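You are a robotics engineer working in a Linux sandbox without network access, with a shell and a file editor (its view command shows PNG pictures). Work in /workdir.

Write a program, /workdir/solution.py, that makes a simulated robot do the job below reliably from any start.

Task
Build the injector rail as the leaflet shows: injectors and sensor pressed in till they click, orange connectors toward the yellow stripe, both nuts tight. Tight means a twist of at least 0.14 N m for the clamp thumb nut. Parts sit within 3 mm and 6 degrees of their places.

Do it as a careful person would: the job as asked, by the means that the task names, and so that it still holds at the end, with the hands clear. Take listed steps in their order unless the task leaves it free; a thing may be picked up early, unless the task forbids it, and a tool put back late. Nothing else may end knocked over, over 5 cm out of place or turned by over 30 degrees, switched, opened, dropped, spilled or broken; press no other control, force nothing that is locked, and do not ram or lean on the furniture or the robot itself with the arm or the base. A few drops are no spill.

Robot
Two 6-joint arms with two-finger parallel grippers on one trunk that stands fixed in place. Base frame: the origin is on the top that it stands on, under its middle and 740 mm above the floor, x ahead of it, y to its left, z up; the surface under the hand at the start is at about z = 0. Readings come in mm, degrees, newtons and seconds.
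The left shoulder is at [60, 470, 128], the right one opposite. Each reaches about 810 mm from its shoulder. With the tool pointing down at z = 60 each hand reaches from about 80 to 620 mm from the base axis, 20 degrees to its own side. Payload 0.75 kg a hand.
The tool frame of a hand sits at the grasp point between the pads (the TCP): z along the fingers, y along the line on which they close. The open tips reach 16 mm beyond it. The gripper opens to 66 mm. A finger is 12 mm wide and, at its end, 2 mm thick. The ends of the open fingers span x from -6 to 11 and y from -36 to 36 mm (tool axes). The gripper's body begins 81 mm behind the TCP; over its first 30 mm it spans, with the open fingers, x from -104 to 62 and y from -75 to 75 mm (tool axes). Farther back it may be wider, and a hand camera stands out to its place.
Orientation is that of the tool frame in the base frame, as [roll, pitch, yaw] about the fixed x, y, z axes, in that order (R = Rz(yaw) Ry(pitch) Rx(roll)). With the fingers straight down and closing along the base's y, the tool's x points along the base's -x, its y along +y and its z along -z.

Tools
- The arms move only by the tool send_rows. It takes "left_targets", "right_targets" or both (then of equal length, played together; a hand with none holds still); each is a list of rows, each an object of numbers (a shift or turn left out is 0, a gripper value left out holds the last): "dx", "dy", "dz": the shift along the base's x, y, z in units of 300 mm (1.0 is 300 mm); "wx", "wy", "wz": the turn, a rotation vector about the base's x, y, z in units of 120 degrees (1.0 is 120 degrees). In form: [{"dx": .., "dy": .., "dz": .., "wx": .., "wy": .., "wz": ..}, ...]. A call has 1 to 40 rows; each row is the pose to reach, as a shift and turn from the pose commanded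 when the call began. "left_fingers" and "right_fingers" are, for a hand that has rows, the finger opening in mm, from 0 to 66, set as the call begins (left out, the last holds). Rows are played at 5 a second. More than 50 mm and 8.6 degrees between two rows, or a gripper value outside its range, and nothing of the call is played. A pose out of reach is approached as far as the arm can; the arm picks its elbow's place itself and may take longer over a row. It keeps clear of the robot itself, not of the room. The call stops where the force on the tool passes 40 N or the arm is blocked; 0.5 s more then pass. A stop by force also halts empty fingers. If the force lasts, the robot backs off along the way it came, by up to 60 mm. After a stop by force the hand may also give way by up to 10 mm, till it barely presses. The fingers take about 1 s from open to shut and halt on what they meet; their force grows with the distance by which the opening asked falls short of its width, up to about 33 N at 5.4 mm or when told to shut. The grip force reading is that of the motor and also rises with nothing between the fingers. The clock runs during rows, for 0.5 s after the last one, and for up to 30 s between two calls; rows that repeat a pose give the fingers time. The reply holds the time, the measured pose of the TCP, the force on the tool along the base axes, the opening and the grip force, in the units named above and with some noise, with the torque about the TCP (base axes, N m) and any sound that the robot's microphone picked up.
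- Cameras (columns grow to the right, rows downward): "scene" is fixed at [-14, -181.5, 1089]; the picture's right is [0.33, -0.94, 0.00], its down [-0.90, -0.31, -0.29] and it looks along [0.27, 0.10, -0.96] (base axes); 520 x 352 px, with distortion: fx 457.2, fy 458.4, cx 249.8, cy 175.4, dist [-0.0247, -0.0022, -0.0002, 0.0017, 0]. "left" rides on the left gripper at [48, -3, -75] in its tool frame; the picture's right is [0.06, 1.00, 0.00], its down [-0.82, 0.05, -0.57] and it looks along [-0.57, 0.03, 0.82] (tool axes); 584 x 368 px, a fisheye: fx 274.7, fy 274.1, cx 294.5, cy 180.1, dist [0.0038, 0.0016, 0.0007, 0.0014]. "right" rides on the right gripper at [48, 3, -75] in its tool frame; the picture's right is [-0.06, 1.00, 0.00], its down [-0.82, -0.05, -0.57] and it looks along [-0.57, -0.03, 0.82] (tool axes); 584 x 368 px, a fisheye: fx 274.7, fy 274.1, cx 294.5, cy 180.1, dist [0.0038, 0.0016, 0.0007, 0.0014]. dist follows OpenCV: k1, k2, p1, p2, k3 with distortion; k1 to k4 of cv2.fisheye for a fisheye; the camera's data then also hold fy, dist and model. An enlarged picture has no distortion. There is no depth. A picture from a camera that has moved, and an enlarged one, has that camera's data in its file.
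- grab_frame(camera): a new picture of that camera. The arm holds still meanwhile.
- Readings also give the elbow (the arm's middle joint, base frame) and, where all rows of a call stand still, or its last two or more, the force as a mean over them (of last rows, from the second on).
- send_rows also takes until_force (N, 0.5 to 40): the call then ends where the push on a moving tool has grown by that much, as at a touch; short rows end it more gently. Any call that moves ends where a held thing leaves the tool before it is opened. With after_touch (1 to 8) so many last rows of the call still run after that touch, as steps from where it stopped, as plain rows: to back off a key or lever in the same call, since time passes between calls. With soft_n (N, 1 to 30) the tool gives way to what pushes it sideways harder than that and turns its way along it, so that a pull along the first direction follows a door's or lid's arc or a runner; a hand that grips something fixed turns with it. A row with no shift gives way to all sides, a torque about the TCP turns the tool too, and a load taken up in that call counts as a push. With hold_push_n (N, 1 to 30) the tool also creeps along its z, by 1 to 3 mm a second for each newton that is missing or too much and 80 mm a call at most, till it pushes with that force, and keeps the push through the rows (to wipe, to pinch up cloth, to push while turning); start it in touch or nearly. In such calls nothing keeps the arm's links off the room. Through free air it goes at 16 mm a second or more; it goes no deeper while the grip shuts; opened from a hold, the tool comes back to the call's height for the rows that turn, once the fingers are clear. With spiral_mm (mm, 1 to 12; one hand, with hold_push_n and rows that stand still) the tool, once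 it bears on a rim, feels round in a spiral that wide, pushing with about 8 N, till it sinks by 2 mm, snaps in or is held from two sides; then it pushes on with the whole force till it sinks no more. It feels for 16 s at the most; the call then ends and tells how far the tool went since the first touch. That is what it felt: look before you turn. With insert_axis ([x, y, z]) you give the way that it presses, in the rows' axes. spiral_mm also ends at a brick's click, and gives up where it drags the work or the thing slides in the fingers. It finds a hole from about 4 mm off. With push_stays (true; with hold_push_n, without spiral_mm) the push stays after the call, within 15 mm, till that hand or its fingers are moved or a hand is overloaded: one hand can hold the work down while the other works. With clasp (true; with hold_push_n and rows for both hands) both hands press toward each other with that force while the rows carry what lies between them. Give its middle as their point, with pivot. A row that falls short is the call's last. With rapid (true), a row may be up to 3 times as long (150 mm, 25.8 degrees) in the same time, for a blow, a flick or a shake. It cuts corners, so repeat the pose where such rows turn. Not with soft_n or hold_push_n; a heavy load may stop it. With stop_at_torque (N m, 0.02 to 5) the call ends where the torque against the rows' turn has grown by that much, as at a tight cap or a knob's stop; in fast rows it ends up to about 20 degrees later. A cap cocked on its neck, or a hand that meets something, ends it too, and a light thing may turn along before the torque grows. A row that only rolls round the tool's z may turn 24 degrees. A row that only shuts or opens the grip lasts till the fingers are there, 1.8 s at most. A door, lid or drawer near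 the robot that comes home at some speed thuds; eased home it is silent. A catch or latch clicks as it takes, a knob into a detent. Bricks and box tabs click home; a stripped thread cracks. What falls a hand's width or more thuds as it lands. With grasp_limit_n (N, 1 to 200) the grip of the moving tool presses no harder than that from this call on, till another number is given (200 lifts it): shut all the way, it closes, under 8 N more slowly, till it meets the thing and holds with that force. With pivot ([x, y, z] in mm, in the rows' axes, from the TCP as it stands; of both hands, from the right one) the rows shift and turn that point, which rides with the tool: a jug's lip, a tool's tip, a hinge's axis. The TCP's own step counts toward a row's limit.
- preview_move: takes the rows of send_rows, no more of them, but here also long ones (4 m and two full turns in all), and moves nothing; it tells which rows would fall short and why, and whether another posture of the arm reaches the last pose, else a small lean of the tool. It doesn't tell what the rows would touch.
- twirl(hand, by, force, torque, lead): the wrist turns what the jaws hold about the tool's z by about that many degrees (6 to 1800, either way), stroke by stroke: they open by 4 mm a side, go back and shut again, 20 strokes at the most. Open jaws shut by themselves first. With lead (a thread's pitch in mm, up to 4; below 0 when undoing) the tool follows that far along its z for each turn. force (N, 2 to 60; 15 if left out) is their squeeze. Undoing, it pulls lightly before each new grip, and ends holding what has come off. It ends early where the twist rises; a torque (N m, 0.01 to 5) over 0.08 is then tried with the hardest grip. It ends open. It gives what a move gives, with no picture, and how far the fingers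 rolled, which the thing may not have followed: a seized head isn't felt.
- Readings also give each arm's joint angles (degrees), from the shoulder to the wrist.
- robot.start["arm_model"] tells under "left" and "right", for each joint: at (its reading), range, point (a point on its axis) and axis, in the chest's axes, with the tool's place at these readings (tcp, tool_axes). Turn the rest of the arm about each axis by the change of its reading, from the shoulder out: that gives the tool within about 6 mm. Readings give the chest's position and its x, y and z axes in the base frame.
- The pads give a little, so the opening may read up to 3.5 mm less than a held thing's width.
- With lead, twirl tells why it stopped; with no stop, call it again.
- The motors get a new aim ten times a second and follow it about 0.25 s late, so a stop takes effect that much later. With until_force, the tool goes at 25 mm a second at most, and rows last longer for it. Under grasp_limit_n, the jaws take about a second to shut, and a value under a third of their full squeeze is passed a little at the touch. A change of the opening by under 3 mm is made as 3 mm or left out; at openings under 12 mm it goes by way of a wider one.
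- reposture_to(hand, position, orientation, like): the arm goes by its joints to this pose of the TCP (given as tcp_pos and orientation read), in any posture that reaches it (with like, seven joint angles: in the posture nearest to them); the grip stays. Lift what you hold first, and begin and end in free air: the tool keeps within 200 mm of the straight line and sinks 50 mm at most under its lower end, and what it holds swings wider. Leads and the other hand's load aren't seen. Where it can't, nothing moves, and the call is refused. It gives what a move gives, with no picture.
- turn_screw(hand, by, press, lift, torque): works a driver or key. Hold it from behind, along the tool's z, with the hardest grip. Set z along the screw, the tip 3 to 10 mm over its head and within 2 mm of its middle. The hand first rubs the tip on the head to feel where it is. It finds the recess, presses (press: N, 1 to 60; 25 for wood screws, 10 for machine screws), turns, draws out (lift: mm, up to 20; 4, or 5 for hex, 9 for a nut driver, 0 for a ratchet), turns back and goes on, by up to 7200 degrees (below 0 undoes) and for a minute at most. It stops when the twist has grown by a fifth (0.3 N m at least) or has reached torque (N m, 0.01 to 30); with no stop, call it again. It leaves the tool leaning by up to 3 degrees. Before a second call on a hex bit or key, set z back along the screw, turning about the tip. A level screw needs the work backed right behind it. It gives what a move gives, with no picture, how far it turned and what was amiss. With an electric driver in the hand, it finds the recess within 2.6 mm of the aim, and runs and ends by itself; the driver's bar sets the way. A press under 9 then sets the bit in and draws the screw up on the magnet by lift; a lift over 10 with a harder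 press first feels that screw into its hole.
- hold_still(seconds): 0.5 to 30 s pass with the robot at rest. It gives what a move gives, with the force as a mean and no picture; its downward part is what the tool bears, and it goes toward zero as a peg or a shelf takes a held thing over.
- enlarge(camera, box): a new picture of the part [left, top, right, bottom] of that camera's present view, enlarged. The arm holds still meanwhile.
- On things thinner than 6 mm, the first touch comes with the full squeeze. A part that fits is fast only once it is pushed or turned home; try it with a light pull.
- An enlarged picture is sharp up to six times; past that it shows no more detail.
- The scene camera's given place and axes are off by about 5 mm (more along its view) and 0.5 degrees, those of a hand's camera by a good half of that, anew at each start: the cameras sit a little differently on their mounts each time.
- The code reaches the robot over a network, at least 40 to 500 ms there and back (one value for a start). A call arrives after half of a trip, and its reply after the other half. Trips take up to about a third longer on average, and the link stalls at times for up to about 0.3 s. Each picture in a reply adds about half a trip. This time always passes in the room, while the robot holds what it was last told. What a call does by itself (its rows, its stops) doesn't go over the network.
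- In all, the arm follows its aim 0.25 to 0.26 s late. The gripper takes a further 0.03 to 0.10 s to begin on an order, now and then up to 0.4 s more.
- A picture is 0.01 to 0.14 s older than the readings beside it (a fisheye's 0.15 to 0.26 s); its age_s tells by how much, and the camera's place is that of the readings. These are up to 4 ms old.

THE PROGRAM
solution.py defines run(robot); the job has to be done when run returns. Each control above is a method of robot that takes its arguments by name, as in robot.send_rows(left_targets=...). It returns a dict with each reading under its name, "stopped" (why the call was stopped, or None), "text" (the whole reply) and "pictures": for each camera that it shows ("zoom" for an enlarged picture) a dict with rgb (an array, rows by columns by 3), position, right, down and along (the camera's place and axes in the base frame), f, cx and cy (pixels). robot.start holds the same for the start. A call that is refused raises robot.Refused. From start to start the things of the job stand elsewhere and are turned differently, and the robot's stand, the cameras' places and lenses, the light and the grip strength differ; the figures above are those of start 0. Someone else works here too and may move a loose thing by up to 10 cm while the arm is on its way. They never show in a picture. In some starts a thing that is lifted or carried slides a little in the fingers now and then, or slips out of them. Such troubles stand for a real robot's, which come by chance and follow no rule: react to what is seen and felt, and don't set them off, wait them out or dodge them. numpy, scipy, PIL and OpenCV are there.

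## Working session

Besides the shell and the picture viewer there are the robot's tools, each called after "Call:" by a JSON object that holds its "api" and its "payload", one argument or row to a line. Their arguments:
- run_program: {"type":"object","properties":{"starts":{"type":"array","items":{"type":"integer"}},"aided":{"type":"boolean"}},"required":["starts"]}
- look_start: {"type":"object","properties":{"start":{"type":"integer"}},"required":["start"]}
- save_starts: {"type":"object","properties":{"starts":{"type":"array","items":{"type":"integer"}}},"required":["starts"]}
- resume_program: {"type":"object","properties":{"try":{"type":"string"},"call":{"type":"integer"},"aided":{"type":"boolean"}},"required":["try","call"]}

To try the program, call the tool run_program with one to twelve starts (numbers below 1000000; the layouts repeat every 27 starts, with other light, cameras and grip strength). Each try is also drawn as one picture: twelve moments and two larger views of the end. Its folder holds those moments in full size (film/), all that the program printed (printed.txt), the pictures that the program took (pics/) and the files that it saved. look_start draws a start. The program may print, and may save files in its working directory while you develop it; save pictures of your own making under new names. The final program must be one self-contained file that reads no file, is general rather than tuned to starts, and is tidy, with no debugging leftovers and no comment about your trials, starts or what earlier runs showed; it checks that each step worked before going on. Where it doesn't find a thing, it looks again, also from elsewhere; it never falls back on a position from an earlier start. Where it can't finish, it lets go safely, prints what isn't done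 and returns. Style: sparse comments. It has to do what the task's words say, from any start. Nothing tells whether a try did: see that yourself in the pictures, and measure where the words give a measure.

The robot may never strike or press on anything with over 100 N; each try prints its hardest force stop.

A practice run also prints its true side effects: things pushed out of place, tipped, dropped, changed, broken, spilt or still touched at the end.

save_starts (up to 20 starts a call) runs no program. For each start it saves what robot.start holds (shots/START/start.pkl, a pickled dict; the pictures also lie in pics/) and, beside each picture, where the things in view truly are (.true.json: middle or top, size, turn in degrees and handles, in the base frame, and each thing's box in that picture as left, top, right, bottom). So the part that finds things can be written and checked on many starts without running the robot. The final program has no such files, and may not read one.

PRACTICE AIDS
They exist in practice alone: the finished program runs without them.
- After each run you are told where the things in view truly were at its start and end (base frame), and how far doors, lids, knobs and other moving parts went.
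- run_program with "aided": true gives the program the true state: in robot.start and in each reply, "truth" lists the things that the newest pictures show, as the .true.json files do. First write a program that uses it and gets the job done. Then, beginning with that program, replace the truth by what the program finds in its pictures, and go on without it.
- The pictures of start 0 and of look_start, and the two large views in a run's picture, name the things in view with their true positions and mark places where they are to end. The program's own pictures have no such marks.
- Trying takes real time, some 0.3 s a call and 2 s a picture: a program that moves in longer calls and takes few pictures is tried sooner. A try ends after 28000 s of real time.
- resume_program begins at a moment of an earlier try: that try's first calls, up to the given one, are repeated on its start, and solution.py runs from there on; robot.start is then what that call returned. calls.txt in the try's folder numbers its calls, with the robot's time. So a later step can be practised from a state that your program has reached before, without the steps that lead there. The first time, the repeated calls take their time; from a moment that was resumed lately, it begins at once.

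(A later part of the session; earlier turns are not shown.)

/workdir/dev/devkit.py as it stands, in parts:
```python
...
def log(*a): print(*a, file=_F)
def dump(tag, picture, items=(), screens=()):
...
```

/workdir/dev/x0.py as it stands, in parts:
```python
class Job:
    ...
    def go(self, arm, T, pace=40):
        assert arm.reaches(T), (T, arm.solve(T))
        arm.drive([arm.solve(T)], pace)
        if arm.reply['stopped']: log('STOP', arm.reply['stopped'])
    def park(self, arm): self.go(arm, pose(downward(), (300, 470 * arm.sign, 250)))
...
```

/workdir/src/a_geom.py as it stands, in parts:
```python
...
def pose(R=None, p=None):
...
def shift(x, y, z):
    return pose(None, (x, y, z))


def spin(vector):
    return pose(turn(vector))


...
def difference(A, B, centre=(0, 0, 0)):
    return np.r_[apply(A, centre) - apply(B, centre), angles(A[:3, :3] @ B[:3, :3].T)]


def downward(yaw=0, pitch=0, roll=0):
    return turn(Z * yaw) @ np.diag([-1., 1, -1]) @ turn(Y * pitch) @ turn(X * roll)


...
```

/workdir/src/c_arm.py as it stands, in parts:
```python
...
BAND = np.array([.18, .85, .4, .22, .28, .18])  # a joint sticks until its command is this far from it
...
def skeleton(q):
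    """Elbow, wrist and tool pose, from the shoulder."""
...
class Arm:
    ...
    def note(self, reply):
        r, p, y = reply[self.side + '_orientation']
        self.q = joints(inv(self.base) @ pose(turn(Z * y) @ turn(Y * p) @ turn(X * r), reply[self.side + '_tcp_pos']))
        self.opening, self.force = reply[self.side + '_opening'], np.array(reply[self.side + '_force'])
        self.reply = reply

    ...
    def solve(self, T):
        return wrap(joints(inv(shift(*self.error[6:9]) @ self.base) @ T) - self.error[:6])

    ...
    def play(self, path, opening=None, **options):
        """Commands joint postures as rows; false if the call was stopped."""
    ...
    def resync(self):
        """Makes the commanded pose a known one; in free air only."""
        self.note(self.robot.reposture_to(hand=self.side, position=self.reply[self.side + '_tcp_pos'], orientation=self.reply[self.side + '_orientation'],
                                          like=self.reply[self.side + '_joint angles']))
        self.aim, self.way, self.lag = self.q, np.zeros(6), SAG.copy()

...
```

```bash
cd /workdir; cat dev/devkit.py dev/x0.py dev/x1.py dev/build.sh dev/p.sh dev/sh.py
```

```text
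# ---- development aids
import pickle as _pk, os as _os, time as _time
np.set_printoptions(precision=2, suppress=True, linewidth=200)
_F = open('out.txt', 'w', buffering=1); _N = [0]; _os.makedirs('dbg', exist_ok=True)
def log(*a): print(*a, file=_F)
def dump(tag, picture, items=(), screens=()):
    im = np.ascontiguousarray(picture.rgb[:, :, ::-1]); eye = inv(picture.pose)
    for (shape, T), col in zip(items, [(0, 255, 255), (255, 255, 0), (255, 0, 255), (0, 255, 0)] * 9):
        for x, y in outline(shape, eye @ T, picture, [(s, eye @ S) for s, S in screens])[1]:
            cv2.circle(im, (int(x * 16), int(y * 16)), 10, col, -1, cv2.LINE_AA, 4)
    _N[0] += 1; name = f'dbg/{_N[0]:03d}_{tag.replace(" ", "_")}'
    cv2.imwrite(name + '.jpg', im, [1, 92])
    _pk.dump(dict(data=picture.data, pose=picture.pose, items=[T for _, T in items], screens=screens and [S for _, S in screens]), open(name + '.pkl', 'wb'))
    return _N[0]
def truth_things(truth):
    out = []
    for t in truth:
        c, yaw, n = np.array(t['centre']), t['yaw'], t['name']; flat = pose(turn(Z * yaw), c * [1, 1, 0])
        if n == 'injector rail body': out.append(Thing('rail', flat @ shift(-12.5, 0, 0)))
        elif n == 'injector seal': out.append(Thing('seal', flat))
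        elif n == 'clamp bar': out.append(Thing('bar', flat))
        elif n == 'clamp thumb nut': out.append(Thing('nut', flat))
        elif n == 'injector block': out.append(Thing('long block', flat))
        elif n == 'sensor block': out.append(Thing('square block', flat))
        elif n == 'leaflet': out.append(Thing('leaflet', flat @ shift(0, -96.5, 0)))
        elif n == 'gas injector': out.append(Thing('injector', flat @ shift(0, 0, 11) @ spin(-Z * 90) @ spin(Y * 90) @ spin(-Z * 10) @ shift(0, -7, -39)))
        elif n == 'pressure sensor': out.append(Thing('sensor', flat @ shift(0, 0, 10.4) @ spin(Y * 90) @ shift(0, 0, -23)))
    return out
class Job:
    def __init__(self, robot):
        self.robot = robot
        self.arms = [Arm(robot, 'left'), Arm(robot, 'right')]
        self.things = truth_things(robot.start['truth']) + [Thing('pole', np.eye(4))] + [Thing('foot', shift(60, y, 0)) for y in (470, -470)]
        self.rail = self.of('rail')[0]
        self.cal = Calibration(self.arms, self.rail)
    def of(self, kind): return [t for t in self.things if t.kind == kind]
    def go(self, arm, T, pace=40):
        assert arm.reaches(T), (T, arm.solve(T))
        arm.drive([arm.solve(T)], pace)
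        if arm.reply['stopped']: log('STOP', arm.reply['stopped'])
    def park(self, arm): self.go(arm, pose(downward(), (300, 470 * arm.sign, 250)))
    def screens(self, arm): return [(fingers(arm.opening), arm.tool)]
    def calibrate(self, arm):
        arm.resync()
        pic = arm.look(apply(arm.tool, (0, 0, 5)), 110)
        f = Fit(fingers(arm.opening, True), arm.tool, pic, reach=8, spread=(4, 4, 4, .3, .3, .3))
        f = Fit(fingers(arm.opening, True), f.T, pic, reach=1.5, spread=(4, 4, 4, .3, .3, .3))
        log(arm.side, 'fingers', f.score, self.cal.update(arm, pic, f, True), arm.error[9:]); dump('fingers', pic, [(fingers(arm.opening, True), f.T)])
        point = apply(self.rail.T, (15, 0, 20)); out = heading(point - arm.base[:3, 3])
        first = True
        for yaw, pitch, roll, dist in ((0, 15, 0, 330), (0, -15, 0, 230), (70, 10, -20, 250), (140, 25, 0, 230), (-70, 10, 20, 250), (-140, 25, 0, 230)):
            for back in range(0, 300, 20):
                T = arm.view(point, dist, downward(out + yaw, pitch, roll)); T[:3, 3] -= unit((point - arm.base[:3, 3]) * [1, 1, 0]) * back
                T[2, 3] = max(T[2, 3], 135)
                if arm.reaches(T, 4) and clearance(apply(T, hand_points(66)), self.things) >= 30: break
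            else: continue
            self.go(arm, T); arm.play([arm.aim])
            pic = arm.look(point, 330)
            f = Fit(SHAPES['rail'], self.rail.T, pic, self.screens(arm), reach=30 if first else 12, spread=(15, 15, 15, 4, 4, 4))
            f = Fit(SHAPES['rail'], f.T, pic, self.screens(arm), reach=2.5, spread=(15, 15, 15, 4, 4, 4))
            first = False
            log(arm.side, back, 'score %.2f' % f.score, f.count, 'miss', difference(f.T, self.rail.T, f.centre), f.score > .6 and self.cal.update(arm, pic, f))
            dump('cal', pic, [(SHAPES['rail'], f.T)], self.screens(arm))
        log(arm.error, self.cal.x[30:], np.sqrt(np.diag(self.cal.P)))
        self.park(arm)
    def begin(self):
        for a in self.arms: self.park(a)
        for a in self.arms: self.calibrate(a)
        pickle_state(self)
    def see(self, arm, thing, size=70, reach=8, spread=(6, 6, 2, .5, .5, .5), tag=None, guess=None, pic=None):
        guess = thing.T if guess is None else guess
        pic = pic or arm.look(apply(guess, thing.centre), size)
        f = Fit(thing.shape, guess, pic, self.screens(arm), reach=reach, spread=spread)
        n = dump(tag or thing.kind, pic, [(thing.shape, f.T)], self.screens(arm))
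        log(f'  #{n} see', thing.kind, 'score %.2f' % f.score, f.count, difference(f.T, guess, thing.centre))
        return f, pic
    def state(self, arm, tag, T=None):
        log(f'  t{arm.reply["time_s"]:.0f}', tag, 'tool', arm.tool[:3, 3], '' if T is None else difference(arm.tool, T), 'F', arm.force, 'open', arm.opening, arm.reply[arm.side + '_finger_force'],
            {k: v for k, v in arm.reply.items() if not any(w in k for w in ('_', 'chest', 'text', 'pictures', 'allow')) and v})
def pickle_state(job):
    _pk.dump((job.cal.x, job.cal.P, [(t.kind, t.T) for t in job.things]), open('state.pkl', 'wb'))
def load_state(job, path):
    job.cal.x, job.cal.P, T = _pk.load(open(path, 'rb')); job.cal.publish()
def run(robot):
    J = Job(robot); J.begin(); L, R = J.arms
    rng = np.random.default_rng(0)
    for arm in J.arms:
        for k in range(6):
            T = pose(downward(-60 * arm.sign + rng.uniform(-90, 90)), (rng.uniform(220, 330), arm.sign * rng.uniform(0, 200), 140))
            J.go(arm, shift(0, 0, 20) @ T); t = arm.reply['time_s']; arm.line(T); J.state(arm, 'line', T)
            ok = arm.settle(T, (0, 0, 20)); J.state(arm, f'settle {ok} {arm.reply["time_s"] - t:.1f}s', T)
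            for k in range(2):
                T = shift(0, 0, -3) @ T; arm.line(T, 1.5); J.state(arm, 'down', T)
            p = arm.look(apply(arm.tool, (0, 0, 100)), 50); log('   mount', difference(inv(arm.base @ skeleton(joints(inv(arm.base) @ pose(turn(Z * arm.reply[arm.side + '_orientation'][2]) @ turn(Y * arm.reply[arm.side + '_orientation'][1]) @ turn(X * arm.reply[arm.side + '_orientation'][0]), arm.reply[arm.side + '_tcp_pos'])))[2]) @ p.given, MOUNTS[arm.side]))
        J.park(arm)
#!/bin/bash
# build.sh EXPERIMENT : sources + aids + experiment -> solution.py
cd /workdir; cat src/[a-z]_*.py dev/devkit.py $1 > solution.py; python3 -m py_compile solution.py
#!/bin/bash
ls -d /workdir/runs/* | tail -${1:-1}
import sys,glob,cv2,os
from show import sheet
run=sys.argv[1]; run=sorted(glob.glob('/workdir/runs/*'))[-1] if run=='last' else sorted(glob.glob(f'/workdir/runs/*{run}*'))[-1]
fs=sorted(glob.glob(run+'/dbg/*.jpg')); a=sys.argv[2]
if a[0].isdigit() or a[0] in '[r-':
    idx=list(eval(a)); fs=[f for i in idx for f in fs if int(os.path.basename(f).split('_')[0])==(i if i>0 else len(fs)+1+i)]
else: fs=[f for f in fs if a in os.path.basename(f)]
cols=int(sys.argv[3]) if len(sys.argv)>3 else 4; w=int(sys.argv[4]) if len(sys.argv)>4 else 400
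sheet([cv2.imread(f) for f in fs],'/workdir/view/a.png',cols,w,[os.path.basename(f)[:-4] for f in fs]); print(run,len(fs))
```

```bash
cd /workdir; chmod +x dev/p.sh dev/build.sh; cat > dev/x2.py <<'EOF'
def run(robot):
    J = Job(robot); L, R = J.arms
    for a in J.arms: J.park(a)
    rec = []
    def r(tag, arm): rec.append((tag, arm.reply['time_s'], arm.aim.copy(), arm.q.copy(), arm.force.copy(), np.array(arm.reply[arm.side + '_ft_torque'])))
    arm = L
    for name, p in (('A', (280, 50, 160)), ('B', (280, 350, 120))):
        J.go(arm, pose(downward(-40), p)); arm.resync(); base = arm.aim.copy(); r((name, 'start'), arm)
        for mult in (2.5, -2.5):
            arm.play([base + BAND * mult]); r((name, 'step'), arm)
            for k in range(6):
                arm.note(robot.hold_still(seconds=.5 if k < 4 else 3)); r((name, 'hold'), arm)
        for mult in list(np.arange(-2, 2.6, .5)) + list(np.arange(2, -2.6, -.5)):
            arm.play([base + BAND * mult]); r((name, 'ramp'), arm)
        for rep in range(2):
            path = [base + BAND * a * s for a in (2, 1.6, 1.3, 1.1, .9) for s in (1, -1) for _ in range(rep + 1)] + [base]
            arm.play(path); r((name, 'dither'), arm)
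            arm.note(robot.hold_still(seconds=3)); r((name, 'hold'), arm)
            arm.play([base + BAND * 2.5] * 2); r((name, 'step'), arm)
            arm.play(path); r((name, 'dither'), arm)
            arm.note(robot.hold_still(seconds=3)); r((name, 'hold'), arm)
        for tag, t, aim, q, F, M in rec:
            if tag[0] == name: log(tag[1].ljust(6), '%.1f' % t, aim - base, q - base, 'lag', aim - q, F)
    _pk.dump(rec, open('rec.pkl', 'wb'))
EOF
dev/build.sh "dev/x0.py dev/x2.py"
```

```text
(no output)
```

Call:
{"api": "run_program", "payload": {
  "starts": [15],
  "aided": true
}}

```text
start 15: the program ran to its end; ended at 156 s after 94 calls; force stops 0; side effects: none; picture: runs/012_start15/film.png
truly, at the start (base frame, mm): injector rail body middle [280.0, -42.0, 45.0], turned -90.0 degrees; injector seal middle [89.0, 207.0, 6.0], turned 158.0 degrees; injector seal middle [400.0, 319.0, 6.0], turned 29.0 degrees; injector seal middle [194.0, 39.0, 6.0], turned 57.0 degrees; injector seal middle [379.0, 84.0, 6.0], turned -118.0 degrees; clamp bar middle [236.0, -240.0, 4.0], turned -5.0 degrees; gas injector middle [221.0, 241.0, 10.0], turned 170.0 degrees; gas injector middle [375.0, -25.0, 10.0], turned -164.0 degrees; gas injector middle [476.0, 249.0, 10.0], turned -163.0 degrees; gas injector middle [177.0, -76.0, 10.0], turned -24.0 degrees; clamp thumb nut middle [466.0, -371.0, 8.0], turned 101.0 degrees; clamp thumb nut middle [174.0, -148.0, 8.0], turned -41.0 degrees; pressure sensor middle [87.0, -228.0, 11.0], turned 112.0 degrees; injector block middle [315.0, 250.0, 16.0], turned -90.0 degrees; leaflet middle [529.0, -125.0, 133.0], turned -88.0 degrees; sensor block middle [360.0, -360.0, 10.0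], turned -90.0 degrees
truly, at the end (base frame, mm): injector rail body middle [280.0, -42.0, 45.0], turned -90.0 degrees; injector seal middle [89.0, 207.0, 6.0], turned 158.0 degrees; injector seal middle [400.0, 319.0, 6.0], turned 29.0 degrees; injector seal middle [194.0, 39.0, 6.0], turned 57.0 degrees; injector seal middle [379.0, 84.0, 6.0], turned -118.0 degrees; clamp bar middle [236.0, -240.0, 4.0], turned -5.0 degrees; gas injector middle [221.0, 241.0, 10.0], turned 170.0 degrees; gas injector middle [375.0, -25.0, 10.0], turned -164.0 degrees; gas injector middle [476.0, 249.0, 10.0], turned -163.0 degrees; gas injector middle [177.0, -76.0, 10.0], turned -24.0 degrees; clamp thumb nut middle [466.0, -371.0, 8.0], turned 101.0 degrees; clamp thumb nut middle [174.0, -148.0, 8.0], turned -41.0 degrees; pressure sensor middle [87.0, -228.0, 11.0], turned 112.0 degrees; injector block middle [315.0, 250.0, 16.0], turned -90.0 degrees; sensor block middle [360.0, -360.0, 10.0], turned -90.0 degrees; hose clip middle [660.0, 470.0, 6.0], turned -90.0 degrees
```

```bash
cd /workdir; cat $(dev/p.sh)/out.txt | cut -c1-175
```

```text
start  10.7 [0. 0. 0. 0. 0. 0.] [0. 0. 0. 0. 0. 0.] lag [0. 0. 0. 0. 0. 0.] [0.3 0.4 3. ]
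step   11.4 [0.45 2.12 1.   0.55 0.7  0.45] [0.16 2.07 0.89 0.42 0.46 0.06] lag [0.29 0.05 0.11 0.13 0.24 0.39] [ 0.7 -0.4  1.1]
hold   12.5 [0.45 2.12 1.   0.55 0.7  0.45] [0.19 2.22 0.97 0.59 0.63 0.09] lag [ 0.26 -0.09  0.03 -0.04  0.07  0.36] [-1.1  1.8  2.2]
hold   13.5 [0.45 2.12 1.   0.55 0.7  0.45] [0.2  2.2  1.02 0.59 0.59 0.09] lag [ 0.25 -0.08 -0.02 -0.04  0.11  0.36] [-2.   1.6  1.3]
hold   14.6 [0.45 2.12 1.   0.55 0.7  0.45] [0.18 2.29 0.95 0.64 0.71 0.08] lag [ 0.27 -0.17  0.05 -0.09 -0.01  0.37] [-1.1  2.7  0.8]
hold   15.7 [0.45 2.12 1.   0.55 0.7  0.45] [0.14 2.23 1.04 0.64 0.67 0.04] lag [ 0.31 -0.11 -0.04 -0.09  0.03  0.41] [-1.3  2.4  1.2]
hold   19.2 [0.45 2.12 1.   0.55 0.7  0.45] [0.2  2.29 1.12 0.6  0.62 0.1 ] lag [ 0.25 -0.17 -0.12 -0.05  0.08  0.35] [-1.5  2.8  0.7]
hold   22.8 [0.45 2.12 1.   0.55 0.7  0.45] [0.19 2.35 1.15 0.66 0.67 0.09] lag [ 0.26 -0.23 -0.15 -0.11  0.03  0.36] [-0.2  1.7 -0.1]
step   23.6 [-0.45 -2.12 -1.   -0.55 -0.7  -0.45] [-0.13  0.66 -0.83 -0.39 -0.2  -0.1 ] lag [-0.32 -2.78 -0.17 -0.16 -0.5  -0.35] [ 1.9 -3.9 -2.9]
hold   24.7 [-0.45 -2.12 -1.   -0.55 -0.7  -0.45] [-0.16  0.57 -0.97 -0.36 -0.28 -0.13] lag [-0.29 -2.69 -0.03 -0.19 -0.42 -0.32] [ 3.6 -5.  -0.9]
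hold   25.8 [-0.45 -2.12 -1.   -0.55 -0.7  -0.45] [-0.15  0.48 -0.91 -0.42 -0.39 -0.11] lag [-0.3  -2.6  -0.09 -0.13 -0.31 -0.34] [ 4.2 -4.9 -0.7]
hold   26.8 [-0.45 -2.12 -1.   -0.55 -0.7  -0.45] [-0.18  0.46 -0.96 -0.41 -0.32 -0.15] lag [-0.27 -2.59 -0.04 -0.14 -0.38 -0.3 ] [ 3.3 -5.2 -1.8]
hold   27.9 [-0.45 -2.12 -1.   -0.55 -0.7  -0.45] [-0.21  0.4  -0.95 -0.38 -0.37 -0.17] lag [-0.24 -2.53 -0.05 -0.17 -0.33 -0.28] [ 2.4 -3.6 -1.8]
hold   31.4 [-0.45 -2.12 -1.   -0.55 -0.7  -0.45] [-0.23  0.22 -0.85 -0.39 -0.5  -0.19] lag [-0.22 -2.34 -0.15 -0.16 -0.2  -0.26] [ 2.7 -3.7 -1. ]
hold   35.0 [-0.45 -2.12 -1.   -0.55 -0.7  -0.45] [-0.21  0.21 -1.06 -0.44 -0.42 -0.17] lag [-0.24 -2.34  0.06 -0.11 -0.28 -0.28] [ 1.6 -5.7 -1.2]
ramp   35.8 [-0.36 -1.7  -0.8  -0.44 -0.56 -0.36] [-0.23  0.24 -1.06 -0.31 -0.5  -0.2 ] lag [-0.13 -1.94  0.26 -0.13 -0.06 -0.16] [ 4.5 -8.   1.5]
ramp   36.5 [-0.27 -1.27 -0.6  -0.33 -0.42 -0.27] [-0.21  0.14 -0.59 -0.34 -0.56 -0.18] lag [-0.06 -1.42 -0.01  0.01  0.14 -0.09] [ 2.9 -6.9  1.3]
ramp   37.3 [-0.18 -0.85 -0.4  -0.22 -0.28 -0.18] [-0.22  0.14 -0.59 -0.31 -0.11 -0.19] lag [ 0.04 -0.99  0.19  0.09 -0.17  0.01] [ 1.4 -4.   1.8]
ramp   38.0 [-0.09 -0.43 -0.2  -0.11 -0.14 -0.09] [-0.25  0.16 -0.14 -0.19 -0.1  -0.24] lag [ 0.16 -0.58 -0.06  0.08 -0.04  0.15] [ 1.  -3.3  3.2]
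ramp   38.8 [0. 0. 0. 0. 0. 0.] [-0.08  0.21  0.06 -0.12  0.01 -0.06] lag [ 0.08 -0.21 -0.06  0.12 -0.01  0.06] [-1.8  2.   0.5]
ramp   39.6 [0.09 0.43 0.2  0.11 0.14 0.09] [ 0.    0.29  0.44  0.18 -0.12 -0.01] lag [ 0.09  0.13 -0.24 -0.07  0.26  0.1 ] [-0.1 -0.4  3.4]
ramp   40.3 [0.18 0.85 0.4  0.22 0.28 0.18] [ 0.22  0.5   0.85  0.14 -0.1   0.21] lag [-0.04  0.35 -0.45  0.08  0.38 -0.03] [ 0.  -0.9  3. ]
ramp   41.1 [0.27 1.27 0.6  0.33 0.42 0.27] [0.21 1.19 0.79 0.35 0.33 0.2 ] lag [ 0.06  0.09 -0.19 -0.02  0.09  0.07] [0.1 0.  2.6]
ramp   41.8 [0.36 1.7  0.8  0.44 0.56 0.36] [0.24 1.69 0.8  0.49 0.52 0.22] lag [ 0.12  0.01 -0.   -0.05  0.04  0.14] [0.1 0.2 2.4]
ramp   42.6 [0.45 2.12 1.   0.55 0.7  0.45] [0.44 1.89 1.27 0.55 0.51 0.44] lag [ 0.01  0.23 -0.27 -0.    0.19  0.01] [-0.1  0.3  2.8]
ramp   43.5 [0.36 1.7  0.8  0.44 0.56 0.36] [0.39 1.97 1.32 0.51 0.48 0.29] lag [-0.03 -0.27 -0.52 -0.07  0.08  0.07] [ 0.9 -0.6  1.9]
ramp   44.2 [0.27 1.27 0.6  0.33 0.42 0.27] [0.28 1.94 1.4  0.5  0.43 0.17] lag [-0.01 -0.67 -0.8  -0.17 -0.01  0.1 ] [-2.3  4.7 -1.2]
ramp   45.0 [0.18 0.85 0.4  0.22 0.28 0.18] [0.28 2.   1.09 0.31 0.6  0.2 ] lag [-0.1  -1.15 -0.69 -0.09 -0.32 -0.02] [-0.7  2.8 -2.2]
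ramp   45.7 [0.09 0.43 0.2  0.11 0.14 0.09] [0.18 2.04 0.56 0.27 0.65 0.09] lag [-0.09 -1.62 -0.36 -0.16 -0.51 -0.  ] [-0.8  2.4 -2.8]
ramp   46.5 [0. 0. 0. 0. 0. 0.] [-0.11  1.94  0.65  0.28  0.34 -0.21] lag [ 0.11 -1.94 -0.65 -0.28 -0.34  0.21] [ 0.5 -0.8 -2.9]
ramp   47.3 [-0.09 -0.43 -0.2  -0.11 -0.14 -0.09] [-0.08  1.98  0.55  0.08  0.12 -0.17] lag [-0.01 -2.4  -0.75 -0.19 -0.26  0.08] [ 2.1 -2.9 -2.9]
ramp   48.1 [-0.18 -0.85 -0.4  -0.22 -0.28 -0.18] [-0.2   1.59  0.23 -0.07 -0.11 -0.28] lag [ 0.02 -2.44 -0.63 -0.15 -0.17  0.1 ] [ 1.6 -1.1 -3.7]
ramp   48.9 [-0.27 -1.27 -0.6  -0.33 -0.42 -0.27] [-0.23  1.38 -0.1  -0.19 -0.06 -0.31] lag [-0.04 -2.65 -0.5  -0.14 -0.36  0.04] [ 1.4 -2.3 -4.4]
ramp   49.6 [-0.36 -1.7  -0.8  -0.44 -0.56 -0.36] [-0.35  0.76 -0.41 -0.26 -0.25 -0.32] lag [-0.01 -2.46 -0.39 -0.18 -0.31 -0.04] [ 2.3 -4.  -1.5]
ramp   50.4 [-0.45 -2.12 -1.   -0.55 -0.7  -0.45] [-0.36  0.44 -0.41 -0.42 -0.31 -0.32] lag [-0.09 -2.56 -0.59 -0.13 -0.39 -0.13] [ 0.9 -2.2 -3.6]
dither 53.2 [0. 0. 0. 0. 0. 0.] [-0.16  0.61  0.58 -0.07 -0.24 -0.16] lag [ 0.16 -0.61 -0.58  0.07  0.24  0.16] [ 0.4 -0.6  1.3]
hold   56.7 [0. 0. 0. 0. 0. 0.] [-0.16  0.61  0.58 -0.07 -0.24 -0.16] lag [ 0.16 -0.61 -0.58  0.07  0.24  0.16] [-1.   0.5 -0.4]
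step   57.7 [0.45 2.12 1.   0.55 0.7  0.45] [0.18 2.09 1.09 0.45 0.68 0.09] lag [ 0.27  0.04 -0.09  0.1   0.02  0.36] [ 0.8 -0.7  2.2]
dither 60.4 [0. 0. 0. 0. 0. 0.] [ 0.02  1.74  0.45 -0.03 -0.04 -0.06] lag [-0.02 -1.74 -0.45  0.03  0.04  0.06] [ 3.5 -6.9 -0.5]
hold   64.2 [0. 0. 0. 0. 0. 0.] [ 0.01  1.69  0.41  0.02  0.19 -0.07] lag [-0.01 -1.69 -0.41 -0.02 -0.19  0.07] [ 2.2 -2.4 -1.2]
dither 68.9 [0. 0. 0. 0. 0. 0.] [-0.08  0.97  0.89  0.01 -0.34 -0.08] lag [ 0.08 -0.97 -0.89 -0.01  0.34  0.08] [ 0.2  0.  -1.6]
hold   72.5 [0. 0. 0. 0. 0. 0.] [-0.02  0.97  0.69  0.07  0.   -0.02] lag [ 0.02 -0.97 -0.69 -0.07 -0.    0.02] [-2.   1.9 -1.9]
step   73.4 [0.45 2.12 1.   0.55 0.7  0.45] [0.41 1.78 1.68 0.51 0.31 0.3 ] lag [ 0.04  0.34 -0.68  0.04  0.39  0.15] [-1.1  1.8  1.3]
dither 78.2 [0. 0. 0. 0. 0. 0.] [-0.19  0.98  0.12  0.03  0.11 -0.19] lag [ 0.19 -0.98 -0.12 -0.03 -0.11  0.19] [ 2.  -6.1  1.6]
hold   81.8 [0. 0. 0. 0. 0. 0.] [-0.16  0.92  0.32  0.03 -0.02 -0.26] lag [ 0.16 -0.92 -0.32 -0.03  0.02  0.26] [ 1.7 -5.   1.7]
start  85.1 [0. 0. 0. 0. 0. 0.] [0. 0. 0. 0. 0. 0.] lag [0. 0. 0. 0. 0. 0.] [ 0.2 -0.3  3. ]
step   85.9 [0.45 2.12 1.   0.55 0.7  0.45] [0.4  1.94 1.02 0.37 0.33 0.34] lag [ 0.05  0.19 -0.02  0.18  0.37  0.11] [-0.4 -0.3  3.1]
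hold   86.9 [0.45 2.12 1.   0.55 0.7  0.45] [0.47 2.03 1.05 0.4  0.41 0.3 ] lag [-0.02  0.09 -0.05  0.15  0.29  0.15] [-1.5 -1.2  2.2]
hold   88.0 [0.45 2.12 1.   0.55 0.7  0.45] [0.45 2.07 1.06 0.42 0.46 0.28] lag [-0.    0.05 -0.06  0.13  0.24  0.17] [0.1 0.  1.5]
hold   89.0 [0.45 2.12 1.   0.55 0.7  0.45] [0.48 2.06 1.12 0.43 0.42 0.3 ] lag [-0.03  0.07 -0.12  0.12  0.28  0.15] [-0.4 -0.1  2.1]
hold   90.1 [0.45 2.12 1.   0.55 0.7  0.45] [0.53 2.1  1.14 0.34 0.46 0.38] lag [-0.08  0.02 -0.14  0.21  0.24  0.07] [-0.7  0.   1.9]
hold   93.7 [0.45 2.12 1.   0.55 0.7  0.45] [0.56 2.12 1.22 0.37 0.47 0.4 ] lag [-0.11  0.   -0.22  0.18  0.23  0.05] [-1.2 -0.4  2.3]
hold   97.2 [0.45 2.12 1.   0.55 0.7  0.45] [0.53 2.16 1.26 0.39 0.48 0.37] lag [-0.08 -0.04 -0.26  0.16  0.22  0.08] [-1.1  0.8  0.8]
step   98.0 [-0.45 -2.12 -1.   -0.55 -0.7  -0.45] [-0.23 -0.36 -0.2  -0.32 -0.5  -0.11] lag [-0.22 -1.76 -0.8  -0.23 -0.2  -0.34] [ 1.4 -0.1 -3.4]
hold   99.0 [-0.45 -2.12 -1.   -0.55 -0.7  -0.45] [-0.31 -0.51 -0.48 -0.4  -0.47 -0.17] lag [-0.14 -1.61 -0.52 -0.15 -0.23 -0.28] [ 1.2 -0.1 -3.6]
hold   100.1 [-0.45 -2.12 -1.   -0.55 -0.7  -0.45] [-0.37 -0.57 -0.48 -0.31 -0.52 -0.16] lag [-0.08 -1.56 -0.52 -0.24 -0.18 -0.29] [ 2.4 -0.6 -3. ]
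hold   101.2 [-0.45 -2.12 -1.   -0.55 -0.7  -0.45] [-0.37 -0.63 -0.49 -0.33 -0.55 -0.15] lag [-0.08 -1.49 -0.51 -0.22 -0.15 -0.3 ] [ 1.6 -0.7 -3.5]
hold   102.2 [-0.45 -2.12 -1.   -0.55 -0.7  -0.45] [-0.36 -0.61 -0.57 -0.33 -0.49 -0.14] lag [-0.09 -1.52 -0.43 -0.22 -0.21 -0.31] [ 2.6 -1.  -2.4]
hold   105.8 [-0.45 -2.12 -1.   -0.55 -0.7  -0.45] [-0.37 -0.68 -0.62 -0.37 -0.56 -0.13] lag [-0.08 -1.44 -0.38 -0.18 -0.14 -0.32] [ 1.6  0.2 -1.6]
hold   109.3 [-0.45 -2.12 -1.   -0.55 -0.7  -0.45] [-0.41 -0.73 -0.73 -0.39 -0.52 -0.17] lag [-0.04 -1.4  -0.27 -0.16 -0.18 -0.28] [ 2.5 -0.2 -1.2]
ramp   110.1 [-0.36 -1.7  -0.8  -0.44 -0.56 -0.36] [-0.17 -0.74 -0.67 -0.52 -0.64  0.22] lag [-0.19 -0.96 -0.13  0.08  0.08 -0.58] [ 0.8 -1.2  0.7]
ramp   110.9 [-0.27 -1.27 -0.6  -0.33 -0.42 -0.27] [ 0.03 -0.79 -0.44 -0.5  -0.71  0.22] lag [-0.3  -0.49 -0.16  0.17  0.29 -0.49] [ 2.9 -2.   1.2]
ramp   111.6 [-0.18 -0.85 -0.4  -0.22 -0.28 -0.18] [ 0.03 -0.76 -0.37 -0.41 -0.32  0.28] lag [-0.21 -0.09 -0.03  0.19  0.04 -0.46] [ 0.2 -0.2  0.7]
ramp   112.4 [-0.09 -0.43 -0.2  -0.11 -0.14 -0.09] [ 0.05 -0.76 -0.1  -0.35 -0.31  0.28] lag [-0.14  0.33 -0.1   0.24  0.17 -0.37] [ 0.2 -0.2  3.1]
ramp   113.2 [0. 0. 0. 0. 0. 0.] [ 0.07 -0.2   0.01 -0.08 -0.21  0.3 ] lag [-0.07  0.2  -0.01  0.08  0.21 -0.3 ] [-0.3 -0.5  2. ]
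ramp   113.9 [0.09 0.43 0.2  0.11 0.14 0.09] [ 0.09  0.21  0.2   0.08 -0.02  0.26] lag [-0.    0.21 -0.    0.03  0.16 -0.17] [-0.4 -1.   3. ]
ramp   114.7 [0.18 0.85 0.4  0.22 0.28 0.18] [0.2  0.69 0.29 0.23 0.1  0.31] lag [-0.02  0.16  0.11 -0.01  0.18 -0.13] [ 0.4 -1.3  2.3]
ramp   115.4 [0.27 1.28 0.6  0.33 0.42 0.27] [0.16 0.87 0.7  0.46 0.08 0.29] lag [ 0.11  0.41 -0.1  -0.13  0.34 -0.02] [-0.4 -1.1  3.3]
ramp   116.2 [0.36 1.7  0.8  0.44 0.56 0.36] [0.34 1.28 1.08 0.36 0.32 0.5 ] lag [ 0.02  0.42 -0.28  0.08  0.24 -0.14] [-0.9 -0.5  2.7]
ramp   117.0 [0.45 2.12 1.   0.55 0.7  0.45] [0.32 2.01 1.05 0.53 0.41 0.51] lag [ 0.13  0.12 -0.05  0.02  0.29 -0.06] [-0.3 -0.4  2.6]
ramp   117.7 [0.36 1.7  0.8  0.44 0.56 0.36] [0.37 2.06 1.05 0.47 0.57 0.58] lag [-0.01 -0.36 -0.25 -0.03 -0.01 -0.22] [ 0.8 -0.4  0.5]
ramp   118.5 [0.27 1.28 0.6  0.33 0.42 0.27] [0.31 2.02 1.07 0.3  0.43 0.38] lag [-0.04 -0.74 -0.47  0.03 -0.01 -0.11] [-0.7  1.  -1.2]
ramp   119.2 [0.18 0.85 0.4  0.22 0.28 0.18] [0.06 2.02 1.1  0.38 0.28 0.2 ] lag [ 0.12 -1.17 -0.7  -0.16  0.   -0.02] [ 2.7 -0.5 -2.9]
ramp   120.0 [0.09 0.43 0.2  0.11 0.14 0.09] [0.04 1.89 1.06 0.32 0.25 0.01] lag [ 0.05 -1.47 -0.86 -0.21 -0.11  0.08] [ 1.6 -0.3 -3.7]
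ramp   120.8 [0. 0. 0. 0. 0. 0.] [-0.03  1.54  0.62  0.14  0.15  0.01] lag [ 0.03 -1.54 -0.62 -0.14 -0.15 -0.01] [ 1.2  0.  -4. ]
ramp   121.5 [-0.09 -0.43 -0.2  -0.11 -0.14 -0.09] [-0.15  1.04  0.53  0.1   0.05 -0.1 ] lag [ 0.06 -1.46 -0.73 -0.21 -0.19  0.01] [ 1.7  0.3 -3.7]
ramp   122.3 [-0.18 -0.85 -0.4  -0.22 -0.28 -0.18] [-0.2   0.74  0.2  -0.03 -0.02  0.01] lag [ 0.02 -1.59 -0.6  -0.19 -0.26 -0.19] [ 1.4 -0.9 -3.2]
ramp   123.0 [-0.27 -1.27 -0.6  -0.33 -0.42 -0.27] [-0.23  0.02  0.08 -0.11 -0.09 -0.49] lag [-0.04 -1.3  -0.68 -0.22 -0.33  0.22] [ 2.4  0.1 -4.6]
ramp   123.8 [-0.36 -1.7  -0.8  -0.44 -0.56 -0.36] [-0.26 -0.32 -0.02 -0.24 -0.33 -0.47] lag [-0.1  -1.38 -0.78 -0.2  -0.23  0.11] [ 1.5 -0.6 -2.7]
ramp   124.5 [-0.45 -2.12 -1.   -0.55 -0.7  -0.45] [-0.31 -0.61 -0.24 -0.26 -0.52 -0.51] lag [-0.14 -1.51 -0.76 -0.29 -0.18  0.06] [ 1.9 -0.2 -3.7]
dither 127.3 [0. 0. 0. 0. 0. 0.] [ 0.12  0.29  0.17 -0.13 -0.03  0.36] lag [-0.12 -0.29 -0.17  0.13  0.03 -0.36] [ 0.6 -0.5  1. ]
hold   130.9 [0. 0. 0. 0. 0. 0.] [ 0.11  0.31  0.21 -0.11  0.    0.35] lag [-0.11 -0.31 -0.21  0.11 -0.   -0.35] [0.9 0.8 0.3]
step   131.8 [0.45 2.12 1.   0.55 0.7  0.45] [0.65 1.69 1.33 0.41 0.38 0.67] lag [-0.2   0.44 -0.33  0.14  0.32 -0.22] [ 0.3 -0.5  1.7]
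dither 134.6 [0. 0. 0. 0. 0. 0.] [0.05 0.69 0.33 0.14 0.17 0.19] lag [-0.05 -0.69 -0.33 -0.14 -0.17 -0.19] [-1.5  1.6 -2.2]
hold   138.2 [0. 0. 0. 0. 0. 0.] [0.07 0.63 0.25 0.12 0.22 0.23] lag [-0.07 -0.63 -0.25 -0.12 -0.22 -0.23] [-0.9  0.7 -1.2]
dither 142.9 [0. 0. 0. 0. 0. 0.] [ 0.19  0.77  0.1  -0.14  0.08  0.24] lag [-0.19 -0.77 -0.1   0.14 -0.08 -0.24] [ 3.5 -3.3  0.5]
hold   146.5 [0. 0. 0. 0. 0. 0.] [ 0.21  0.73  0.24 -0.11  0.07  0.25] lag [-0.21 -0.73 -0.24  0.11 -0.07 -0.25] [ 3.2 -3.   0.7]
step   147.4 [0.45 2.12 1.   0.55 0.7  0.45] [0.35 2.01 1.05 0.54 0.51 0.43] lag [ 0.1   0.11 -0.05  0.01  0.19  0.02] [-1.7 -0.5  1.9]
dither 152.2 [0. 0. 0. 0. 0. 0.] [ 0.    0.76  0.16 -0.18 -0.18  0.17] lag [-0.   -0.76 -0.16  0.18  0.18 -0.17] [ 2.6 -1.9  0.2]
hold   155.8 [0. 0. 0. 0. 0. 0.] [ 0.01  0.78  0.16 -0.16 -0.1   0.16] lag [-0.01 -0.78 -0.16  0.16  0.1  -0.16] [ 0.6 -0.6 -0.7]
```

```bash
cd /workdir; cat > dev/x2.py <<'EOF'
def run(robot):
    J = Job(robot); L, R = J.arms
    for a in J.arms: J.park(a)
    arm = L
    def r(tag): log(tag.ljust(6), '%.1f' % arm.reply['time_s'], 'aim', difference(skeleton(arm.aim)[2], skeleton(base)[2])[:3], 'got', difference(skeleton(arm.q)[2], skeleton(base)[2]), 'lag', arm.aim - arm.q)
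    J.go(arm, pose(downward(0), (300, 470, 120))); arm.resync(); base = arm.aim.copy(); T = arm.tool
    log(arm.reply['text'])
    for k in range(12): arm.play([base]); r('zero')
    log(arm.reply['text'])
    for k in range(4): arm.play([base] * 10); r('zero10')
    for k in range(1, 21): arm.play([arm.solve(shift(0, .4 * k, 0) @ T)]); r('y')
    for k in range(1, 13): arm.play([arm.solve(shift(0, 8, 0) @ T @ spin(Z * .2 * k))]); r('roll')
EOF
dev/build.sh "dev/x0.py dev/x2.py"
```

```text
(no output)
```

Call:
{"api": "run_program", "payload": {
  "starts": [15],
  "aided": true
}}

```text
start 15: the program ran to its end; ended at 52 s after 52 calls; force stops 0; side effects: none; picture: runs/013_start15/film.png
truly, at the start (base frame, mm): injector rail body middle [280.0, -42.0, 45.0], turned -90.0 degrees; injector seal middle [89.0, 207.0, 6.0], turned 158.0 degrees; injector seal middle [400.0, 319.0, 6.0], turned 29.0 degrees; injector seal middle [194.0, 39.0, 6.0], turned 57.0 degrees; injector seal middle [379.0, 84.0, 6.0], turned -118.0 degrees; clamp bar middle [236.0, -240.0, 4.0], turned -5.0 degrees; gas injector middle [221.0, 241.0, 10.0], turned 170.0 degrees; gas injector middle [375.0, -25.0, 10.0], turned -164.0 degrees; gas injector middle [476.0, 249.0, 10.0], turned -163.0 degrees; gas injector middle [177.0, -76.0, 10.0], turned -24.0 degrees; clamp thumb nut middle [466.0, -371.0, 8.0], turned 101.0 degrees; clamp thumb nut middle [174.0, -148.0, 8.0], turned -41.0 degrees; pressure sensor middle [87.0, -228.0, 11.0], turned 112.0 degrees; injector block middle [315.0, 250.0, 16.0], turned -90.0 degrees; leaflet middle [529.0, -125.0, 133.0], turned -88.0 degrees; sensor block middle [360.0, -360.0, 10.0], turned -90.0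 degrees
truly, at the end (base frame, mm): injector rail body middle [280.0, -42.0, 45.0], turned -90.0 degrees; injector seal middle [89.0, 207.0, 6.0], turned 158.0 degrees; injector seal middle [400.0, 319.0, 6.0], turned 29.0 degrees; injector seal middle [194.0, 39.0, 6.0], turned 57.0 degrees; injector seal middle [379.0, 84.0, 6.0], turned -118.0 degrees; clamp bar middle [236.0, -240.0, 4.0], turned -5.0 degrees; gas injector middle [221.0, 241.0, 10.0], turned 170.0 degrees; gas injector middle [375.0, -25.0, 10.0], turned -164.0 degrees; gas injector middle [476.0, 249.0, 10.0], turned -163.0 degrees; gas injector middle [177.0, -76.0, 10.0], turned -24.0 degrees; clamp thumb nut middle [466.0, -371.0, 8.0], turned 101.0 degrees; clamp thumb nut middle [174.0, -148.0, 8.0], turned -41.0 degrees; pressure sensor middle [87.0, -228.0, 11.0], turned 112.0 degrees; injector block middle [315.0, 250.0, 16.0], turned -90.0 degrees; sensor block middle [360.0, -360.0, 10.0], turned -90.0 degrees; hose clip middle [660.0, 470.0, 6.0], turned -90.0 degrees
```

```bash
cd /workdir; cat $(dev/p.sh)/out.txt | cut -c1-175
```

```text
time_s: 8.7
left_tcp_pos: [294.7, 471.6, 120.4]
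left_orientation: [180.0, 0.2, 179.6]
left_force: [0.6, 0.2, 2.2]
left_ft_torque: [0.0, -0.04, 0.02]
left_opening: 66.1
left_finger_force: 0.1
left_joint angles: [-0.3, -19.7, 0.0, 131.3, 0.0, 68.2, -0.7]
left_elbow: [15.0, 469.9, 431.0]
right_tcp_pos: [297.8, -470.2, 256.7]
right_orientation: [179.0, 0.8, 179.9]
right_force: [5.4, -0.7, 3.7]
right_ft_torque: [-0.02, 0.19, -0.02]
right_opening: 66.1
right_finger_force: 0.0
right_joint angles: [-0.8, -23.3, 0.0, 107.7, 1.0, 94.8, -0.7]
right_elbow: [-4.0, -468.9, 427.1]
chest position: [-0.1, -0.1, 128.0]
chest axes: [[1.0, 0.0, 0.0], [0.0, 1.0, 0.0], [0.0, 0.0, 1.0]]
zero   9.4 aim [0. 0. 0.] got [-0.1  0.  -0.1  0.   0.   0. ] lag [-0.    0.01 -0.03  0.    0.02 -0.  ]
zero   10.2 aim [0. 0. 0.] got [-0.3  0.  -0.3  0.   0.   0. ] lag [-0.    0.04 -0.09  0.    0.06 -0.  ]
zero   10.9 aim [0. 0. 0.] got [-0.4  0.  -0.4  0.   0.   0. ] lag [-0.    0.05 -0.12  0.    0.07 -0.  ]
zero   11.7 aim [0. 0. 0.] got [-0.5  0.  -0.5  0.   0.1 -0. ] lag [ 0.   -0.01 -0.09 -0.    0.    0.  ]
zero   12.4 aim [0. 0. 0.] got [-0.6  0.  -0.6  0.   0.1 -0. ] lag [ 0.    0.   -0.13 -0.    0.02  0.  ]
zero   13.2 aim [0. 0. 0.] got [-0.7  0.  -0.7  0.   0.1  0. ] lag [ 0.    0.01 -0.16 -0.    0.04  0.  ]
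zero   14.0 aim [0. 0. 0.] got [-0.8  0.  -0.8  0.   0.1 -0. ] lag [-0.    0.03 -0.19 -0.    0.06  0.  ]
zero   14.8 aim [0. 0. 0.] got [-0.9 -0.  -0.9  0.   0.2  0. ] lag [ 0.   -0.03 -0.16 -0.   -0.01  0.  ]
zero   15.5 aim [0. 0. 0.] got [-1.  -0.3 -0.9  0.   0.2  0. ] lag [ 0.07 -0.01 -0.18 -0.   -0.01  0.08]
zero   16.3 aim [0. 0. 0.] got [-1.1 -0.3 -0.9  0.   0.2  0. ] lag [ 0.07  0.01 -0.19 -0.   -0.02  0.08]
zero   17.0 aim [0. 0. 0.] got [-1.2 -0.3 -1.   0.   0.2  0. ] lag [ 0.07  0.02 -0.22 -0.    0.    0.08]
zero   17.8 aim [0. 0. 0.] got [-1.2 -0.3 -1.1  0.   0.2  0. ] lag [ 0.07  0.01 -0.24 -0.    0.02  0.08]
time_s: 17.8
left_tcp_pos: [293.5, 471.3, 119.3]
left_orientation: [180.0, 0.0, 179.6]
left_force: [-0.2, 0.6, 0.5]
left_mean force: [-0.84, -0.15, 1.19]
left_ft_torque: [0.0, -0.06, 0.05]
left_opening: 66.1
left_finger_force: 0.1
left_joint angles: [-0.3, -19.6, 0.0, 131.5, 0.0, 68.3, -0.7]
left_elbow: [15.0, 469.9, 431.0]
right_tcp_pos: [297.2, -470.3, 256.9]
right_orientation: [179.0, 0.9, 179.9]
right_force: [3.8, 0.2, 0.9]
right_mean force: [2.94, 0.18, 0.53]
right_ft_torque: [-0.04, 0.01, -0.03]
right_opening: 66.1
right_finger_force: 0.1
right_joint angles: [-0.9, -23.4, 0.0, 107.8, 1.0, 94.8, -0.7]
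right_elbow: [-5.0, -469.0, 426.9]
left joints allow a turn about the tool's z of: [170.0, -170.0]
chest position: [-0.1, -0.1, 128.0]
chest axes: [[1.0, 0.0, 0.0], [0.0, 1.0, 0.0], [0.0, 0.0, 1.0]]
zero10 20.4 aim [0. 0. 0.] got [-1.4 -0.3 -1.3  0.   0.3 -0. ] lag [ 0.07 -0.03 -0.24 -0.   -0.03  0.08]
zero10 22.9 aim [0. 0. 0.] got [-1.5 -0.3 -1.4  0.   0.3  0. ] lag [ 0.07 -0.02 -0.27 -0.   -0.01  0.08]
zero10 25.5 aim [0. 0. 0.] got [-1.5  0.  -1.6  0.   0.4 -0. ] lag [ 0.   -0.11 -0.24 -0.01 -0.05  0.  ]
zero10 28.1 aim [0. 0. 0.] got [-1.6  0.  -1.8  0.   0.4 -0. ] lag [ 0.   -0.1  -0.28 -0.01 -0.01  0.  ]
y      28.8 aim [ 0.   0.4 -0. ] got [-1.6  0.1 -1.8  0.   0.4  0. ] lag [ 0.08 -0.1  -0.28 -0.01 -0.01  0.08]
y      29.6 aim [-0.   0.8 -0. ] got [-1.6  0.2 -1.8  0.   0.4  0. ] lag [ 0.15 -0.1  -0.28 -0.01 -0.01  0.15]
y      30.3 aim [-0.   1.2 -0. ] got [-1.6  0.2 -1.8  0.   0.4  0. ] lag [ 0.25 -0.1  -0.29 -0.01 -0.01  0.25]
y      31.1 aim [-0.   1.6 -0. ] got [-1.6  0.2 -1.8  0.   0.4  0. ] lag [ 0.34 -0.1  -0.29 -0.01 -0.01  0.35]
y      31.9 aim [-0.  2. -0.] got [-1.7  0.9 -1.6  0.   0.4  0. ] lag [ 0.27 -0.06 -0.28 -0.01 -0.06  0.27]
y      32.6 aim [ 0.   2.4 -0. ] got [-1.8  1.6 -1.9  0.   0.4  0. ] lag [ 0.2  -0.07 -0.33 -0.01  0.    0.2 ]
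y      33.4 aim [0.  2.8 0. ] got [-1.8  1.8 -1.9  0.   0.4  0. ] lag [ 0.25 -0.07 -0.33 -0.01  0.    0.25]
y      34.1 aim [0.  3.2 0. ] got [-1.8  1.8 -1.9  0.   0.4  0. ] lag [ 0.34 -0.07 -0.34 -0.01  0.    0.35]
y      34.9 aim [0.  3.6 0. ] got [-1.6  2.7 -1.9  0.   0.4  0.1] lag [ 0.22 -0.11 -0.3  -0.01  0.01  0.33]
y      35.7 aim [0. 4. 0.] got [-1.6  2.9 -2.   0.   0.4  0.1] lag [ 0.27 -0.11 -0.31 -0.01  0.03  0.37]
y      36.4 aim [-0.   4.4 -0. ] got [-1.6  3.1 -2.   0.   0.4  0.1] lag [ 0.32 -0.11 -0.32 -0.01  0.03  0.42]
y      37.2 aim [0.  4.8 0. ] got [-1.7  4.2 -1.8  0.   0.4  0.1] lag [ 0.15 -0.08 -0.3  -0.01 -0.02  0.25]
y      38.0 aim [-0.   5.2 -0. ] got [-1.7  4.2 -1.8  0.   0.4  0.1] lag [ 0.24 -0.08 -0.3  -0.01 -0.02  0.35]
y      38.7 aim [-0.   5.6 -0. ] got [-1.5  5.2 -1.9  0.   0.4  0.1] lag [ 0.1  -0.13 -0.28 -0.02  0.01  0.2 ]
y      39.5 aim [0. 6. 0.] got [-1.5  5.4 -1.9  0.   0.5  0.1] lag [ 0.15 -0.2  -0.22 -0.02 -0.08  0.26]
y      40.2 aim [-0.   6.4 -0. ] got [-1.5  5.5 -1.9  0.   0.5  0.1] lag [ 0.22 -0.2  -0.23 -0.02 -0.08  0.33]
y      41.0 aim [0.  6.8 0. ] got [-1.6  6.9 -1.9  0.   0.5 -0. ] lag [-0.02 -0.18 -0.24 -0.02 -0.08 -0.01]
y      41.8 aim [-0.   7.2 -0. ] got [-1.6  7.  -1.9  0.   0.5 -0. ] lag [ 0.05 -0.18 -0.24 -0.02 -0.08  0.06]
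y      42.5 aim [-0.   7.6 -0. ] got [-1.5  7.  -2.   0.   0.5 -0. ] lag [ 0.15 -0.21 -0.24 -0.02 -0.06  0.16]
y      43.3 aim [-0.  8. -0.] got [-1.9  7.8 -2.1  0.   0.5 -0. ] lag [ 0.05 -0.14 -0.32 -0.03 -0.05  0.06]
roll   44.0 aim [-0.  8. -0.] got [-1.9  7.8 -2.1  0.   0.5 -0. ] lag [ 0.05 -0.14 -0.32 -0.03 -0.05  0.26]
roll   44.8 aim [-0.  8. -0.] got [-1.9  7.9 -2.1  0.   0.5 -0. ] lag [ 0.03 -0.14 -0.32 -0.03 -0.05  0.44]
roll   45.6 aim [-0.  8. -0.] got [-1.9   7.9  -2.2   0.01  0.5  -0.5 ] lag [ 0.03 -0.14 -0.33 -0.03 -0.02  0.14]
roll   46.3 aim [-0.  8. -0.] got [-1.9   8.   -2.3   0.01  0.5  -0.5 ] lag [ 0.   -0.15 -0.34 -0.03 -0.    0.31]
roll   47.1 aim [-0.  8. -0.] got [-2.    8.   -2.4   0.01  0.5  -0.8 ] lag [ 0.   -0.14 -0.37 -0.03  0.02  0.22]
roll   47.9 aim [-0.  8. -0.] got [-2.1   8.   -2.5   0.01  0.5  -0.8 ] lag [ 0.   -0.13 -0.41 -0.03  0.04  0.41]
roll   48.6 aim [-0.  8. -0.] got [-2.1   8.   -2.4   0.01  0.5  -1.1 ] lag [ 0.   -0.12 -0.39 -0.03  0.01  0.32]
roll   49.4 aim [-0.  8. -0.] got [-2.    7.8  -2.4   0.01  0.5  -1.2 ] lag [ 0.05 -0.14 -0.38 -0.03  0.02  0.47]
roll   50.1 aim [-0.  8. -0.] got [-2.1   7.8  -2.5   0.01  0.5  -1.6 ] lag [ 0.06 -0.13 -0.41 -0.03  0.04  0.27]
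roll   50.9 aim [-0.  8. -0.] got [-2.1   7.8  -2.5   0.01  0.5  -1.6 ] lag [ 0.06 -0.13 -0.41 -0.03  0.04  0.47]
roll   51.7 aim [-0.  8. -0.] got [-2.1   7.8  -2.5   0.01  0.5  -1.9 ] lag [ 0.06 -0.13 -0.41 -0.04  0.04  0.37]
roll   52.4 aim [-0.  8. -0.] got [-2.2   7.8  -2.5   0.01  0.5  -1.9 ] lag [ 0.06 -0.11 -0.42 -0.04  0.03  0.57]
```

```bash
cd /workdir; cat > dev/x2.py <<'EOF'
def run(robot):
    J = Job(robot); L, R = J.arms
    for a in J.arms: J.park(a)
    arm = L
    def r(tag): log(tag.ljust(6), '%.1f' % arm.reply['time_s'], 'aim', difference(skeleton(arm.aim)[2], skeleton(base)[2])[:3], 'got', difference(skeleton(arm.q)[2], skeleton(base)[2]), 'lag', arm.aim - arm.q)
    W = np.array([0, 0, 0, 0, 0, 1.])
    def wig(q, a=1.): arm.play([q + W * a, q])
    J.go(arm, pose(downward(0), (300, 470, 120))); arm.resync(); base = arm.aim.copy(); T = arm.tool
    for k in range(1, 16): wig(arm.solve(shift(0, .4 * k, 0) @ T)); r('y')
    J.go(arm, pose(downward(-40), (280, 50, 160))); arm.resync(); base = arm.aim.copy(); T = arm.tool
    for mult in list(np.arange(.5, 2.6, .5)) + list(np.arange(2, -3.6, -.5)) + list(np.arange(-3, 0, .5)):
        wig(base + BAND * mult); r('ramp')
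EOF
dev/build.sh "dev/x0.py dev/x2.py"
```

```text
(no output)
```

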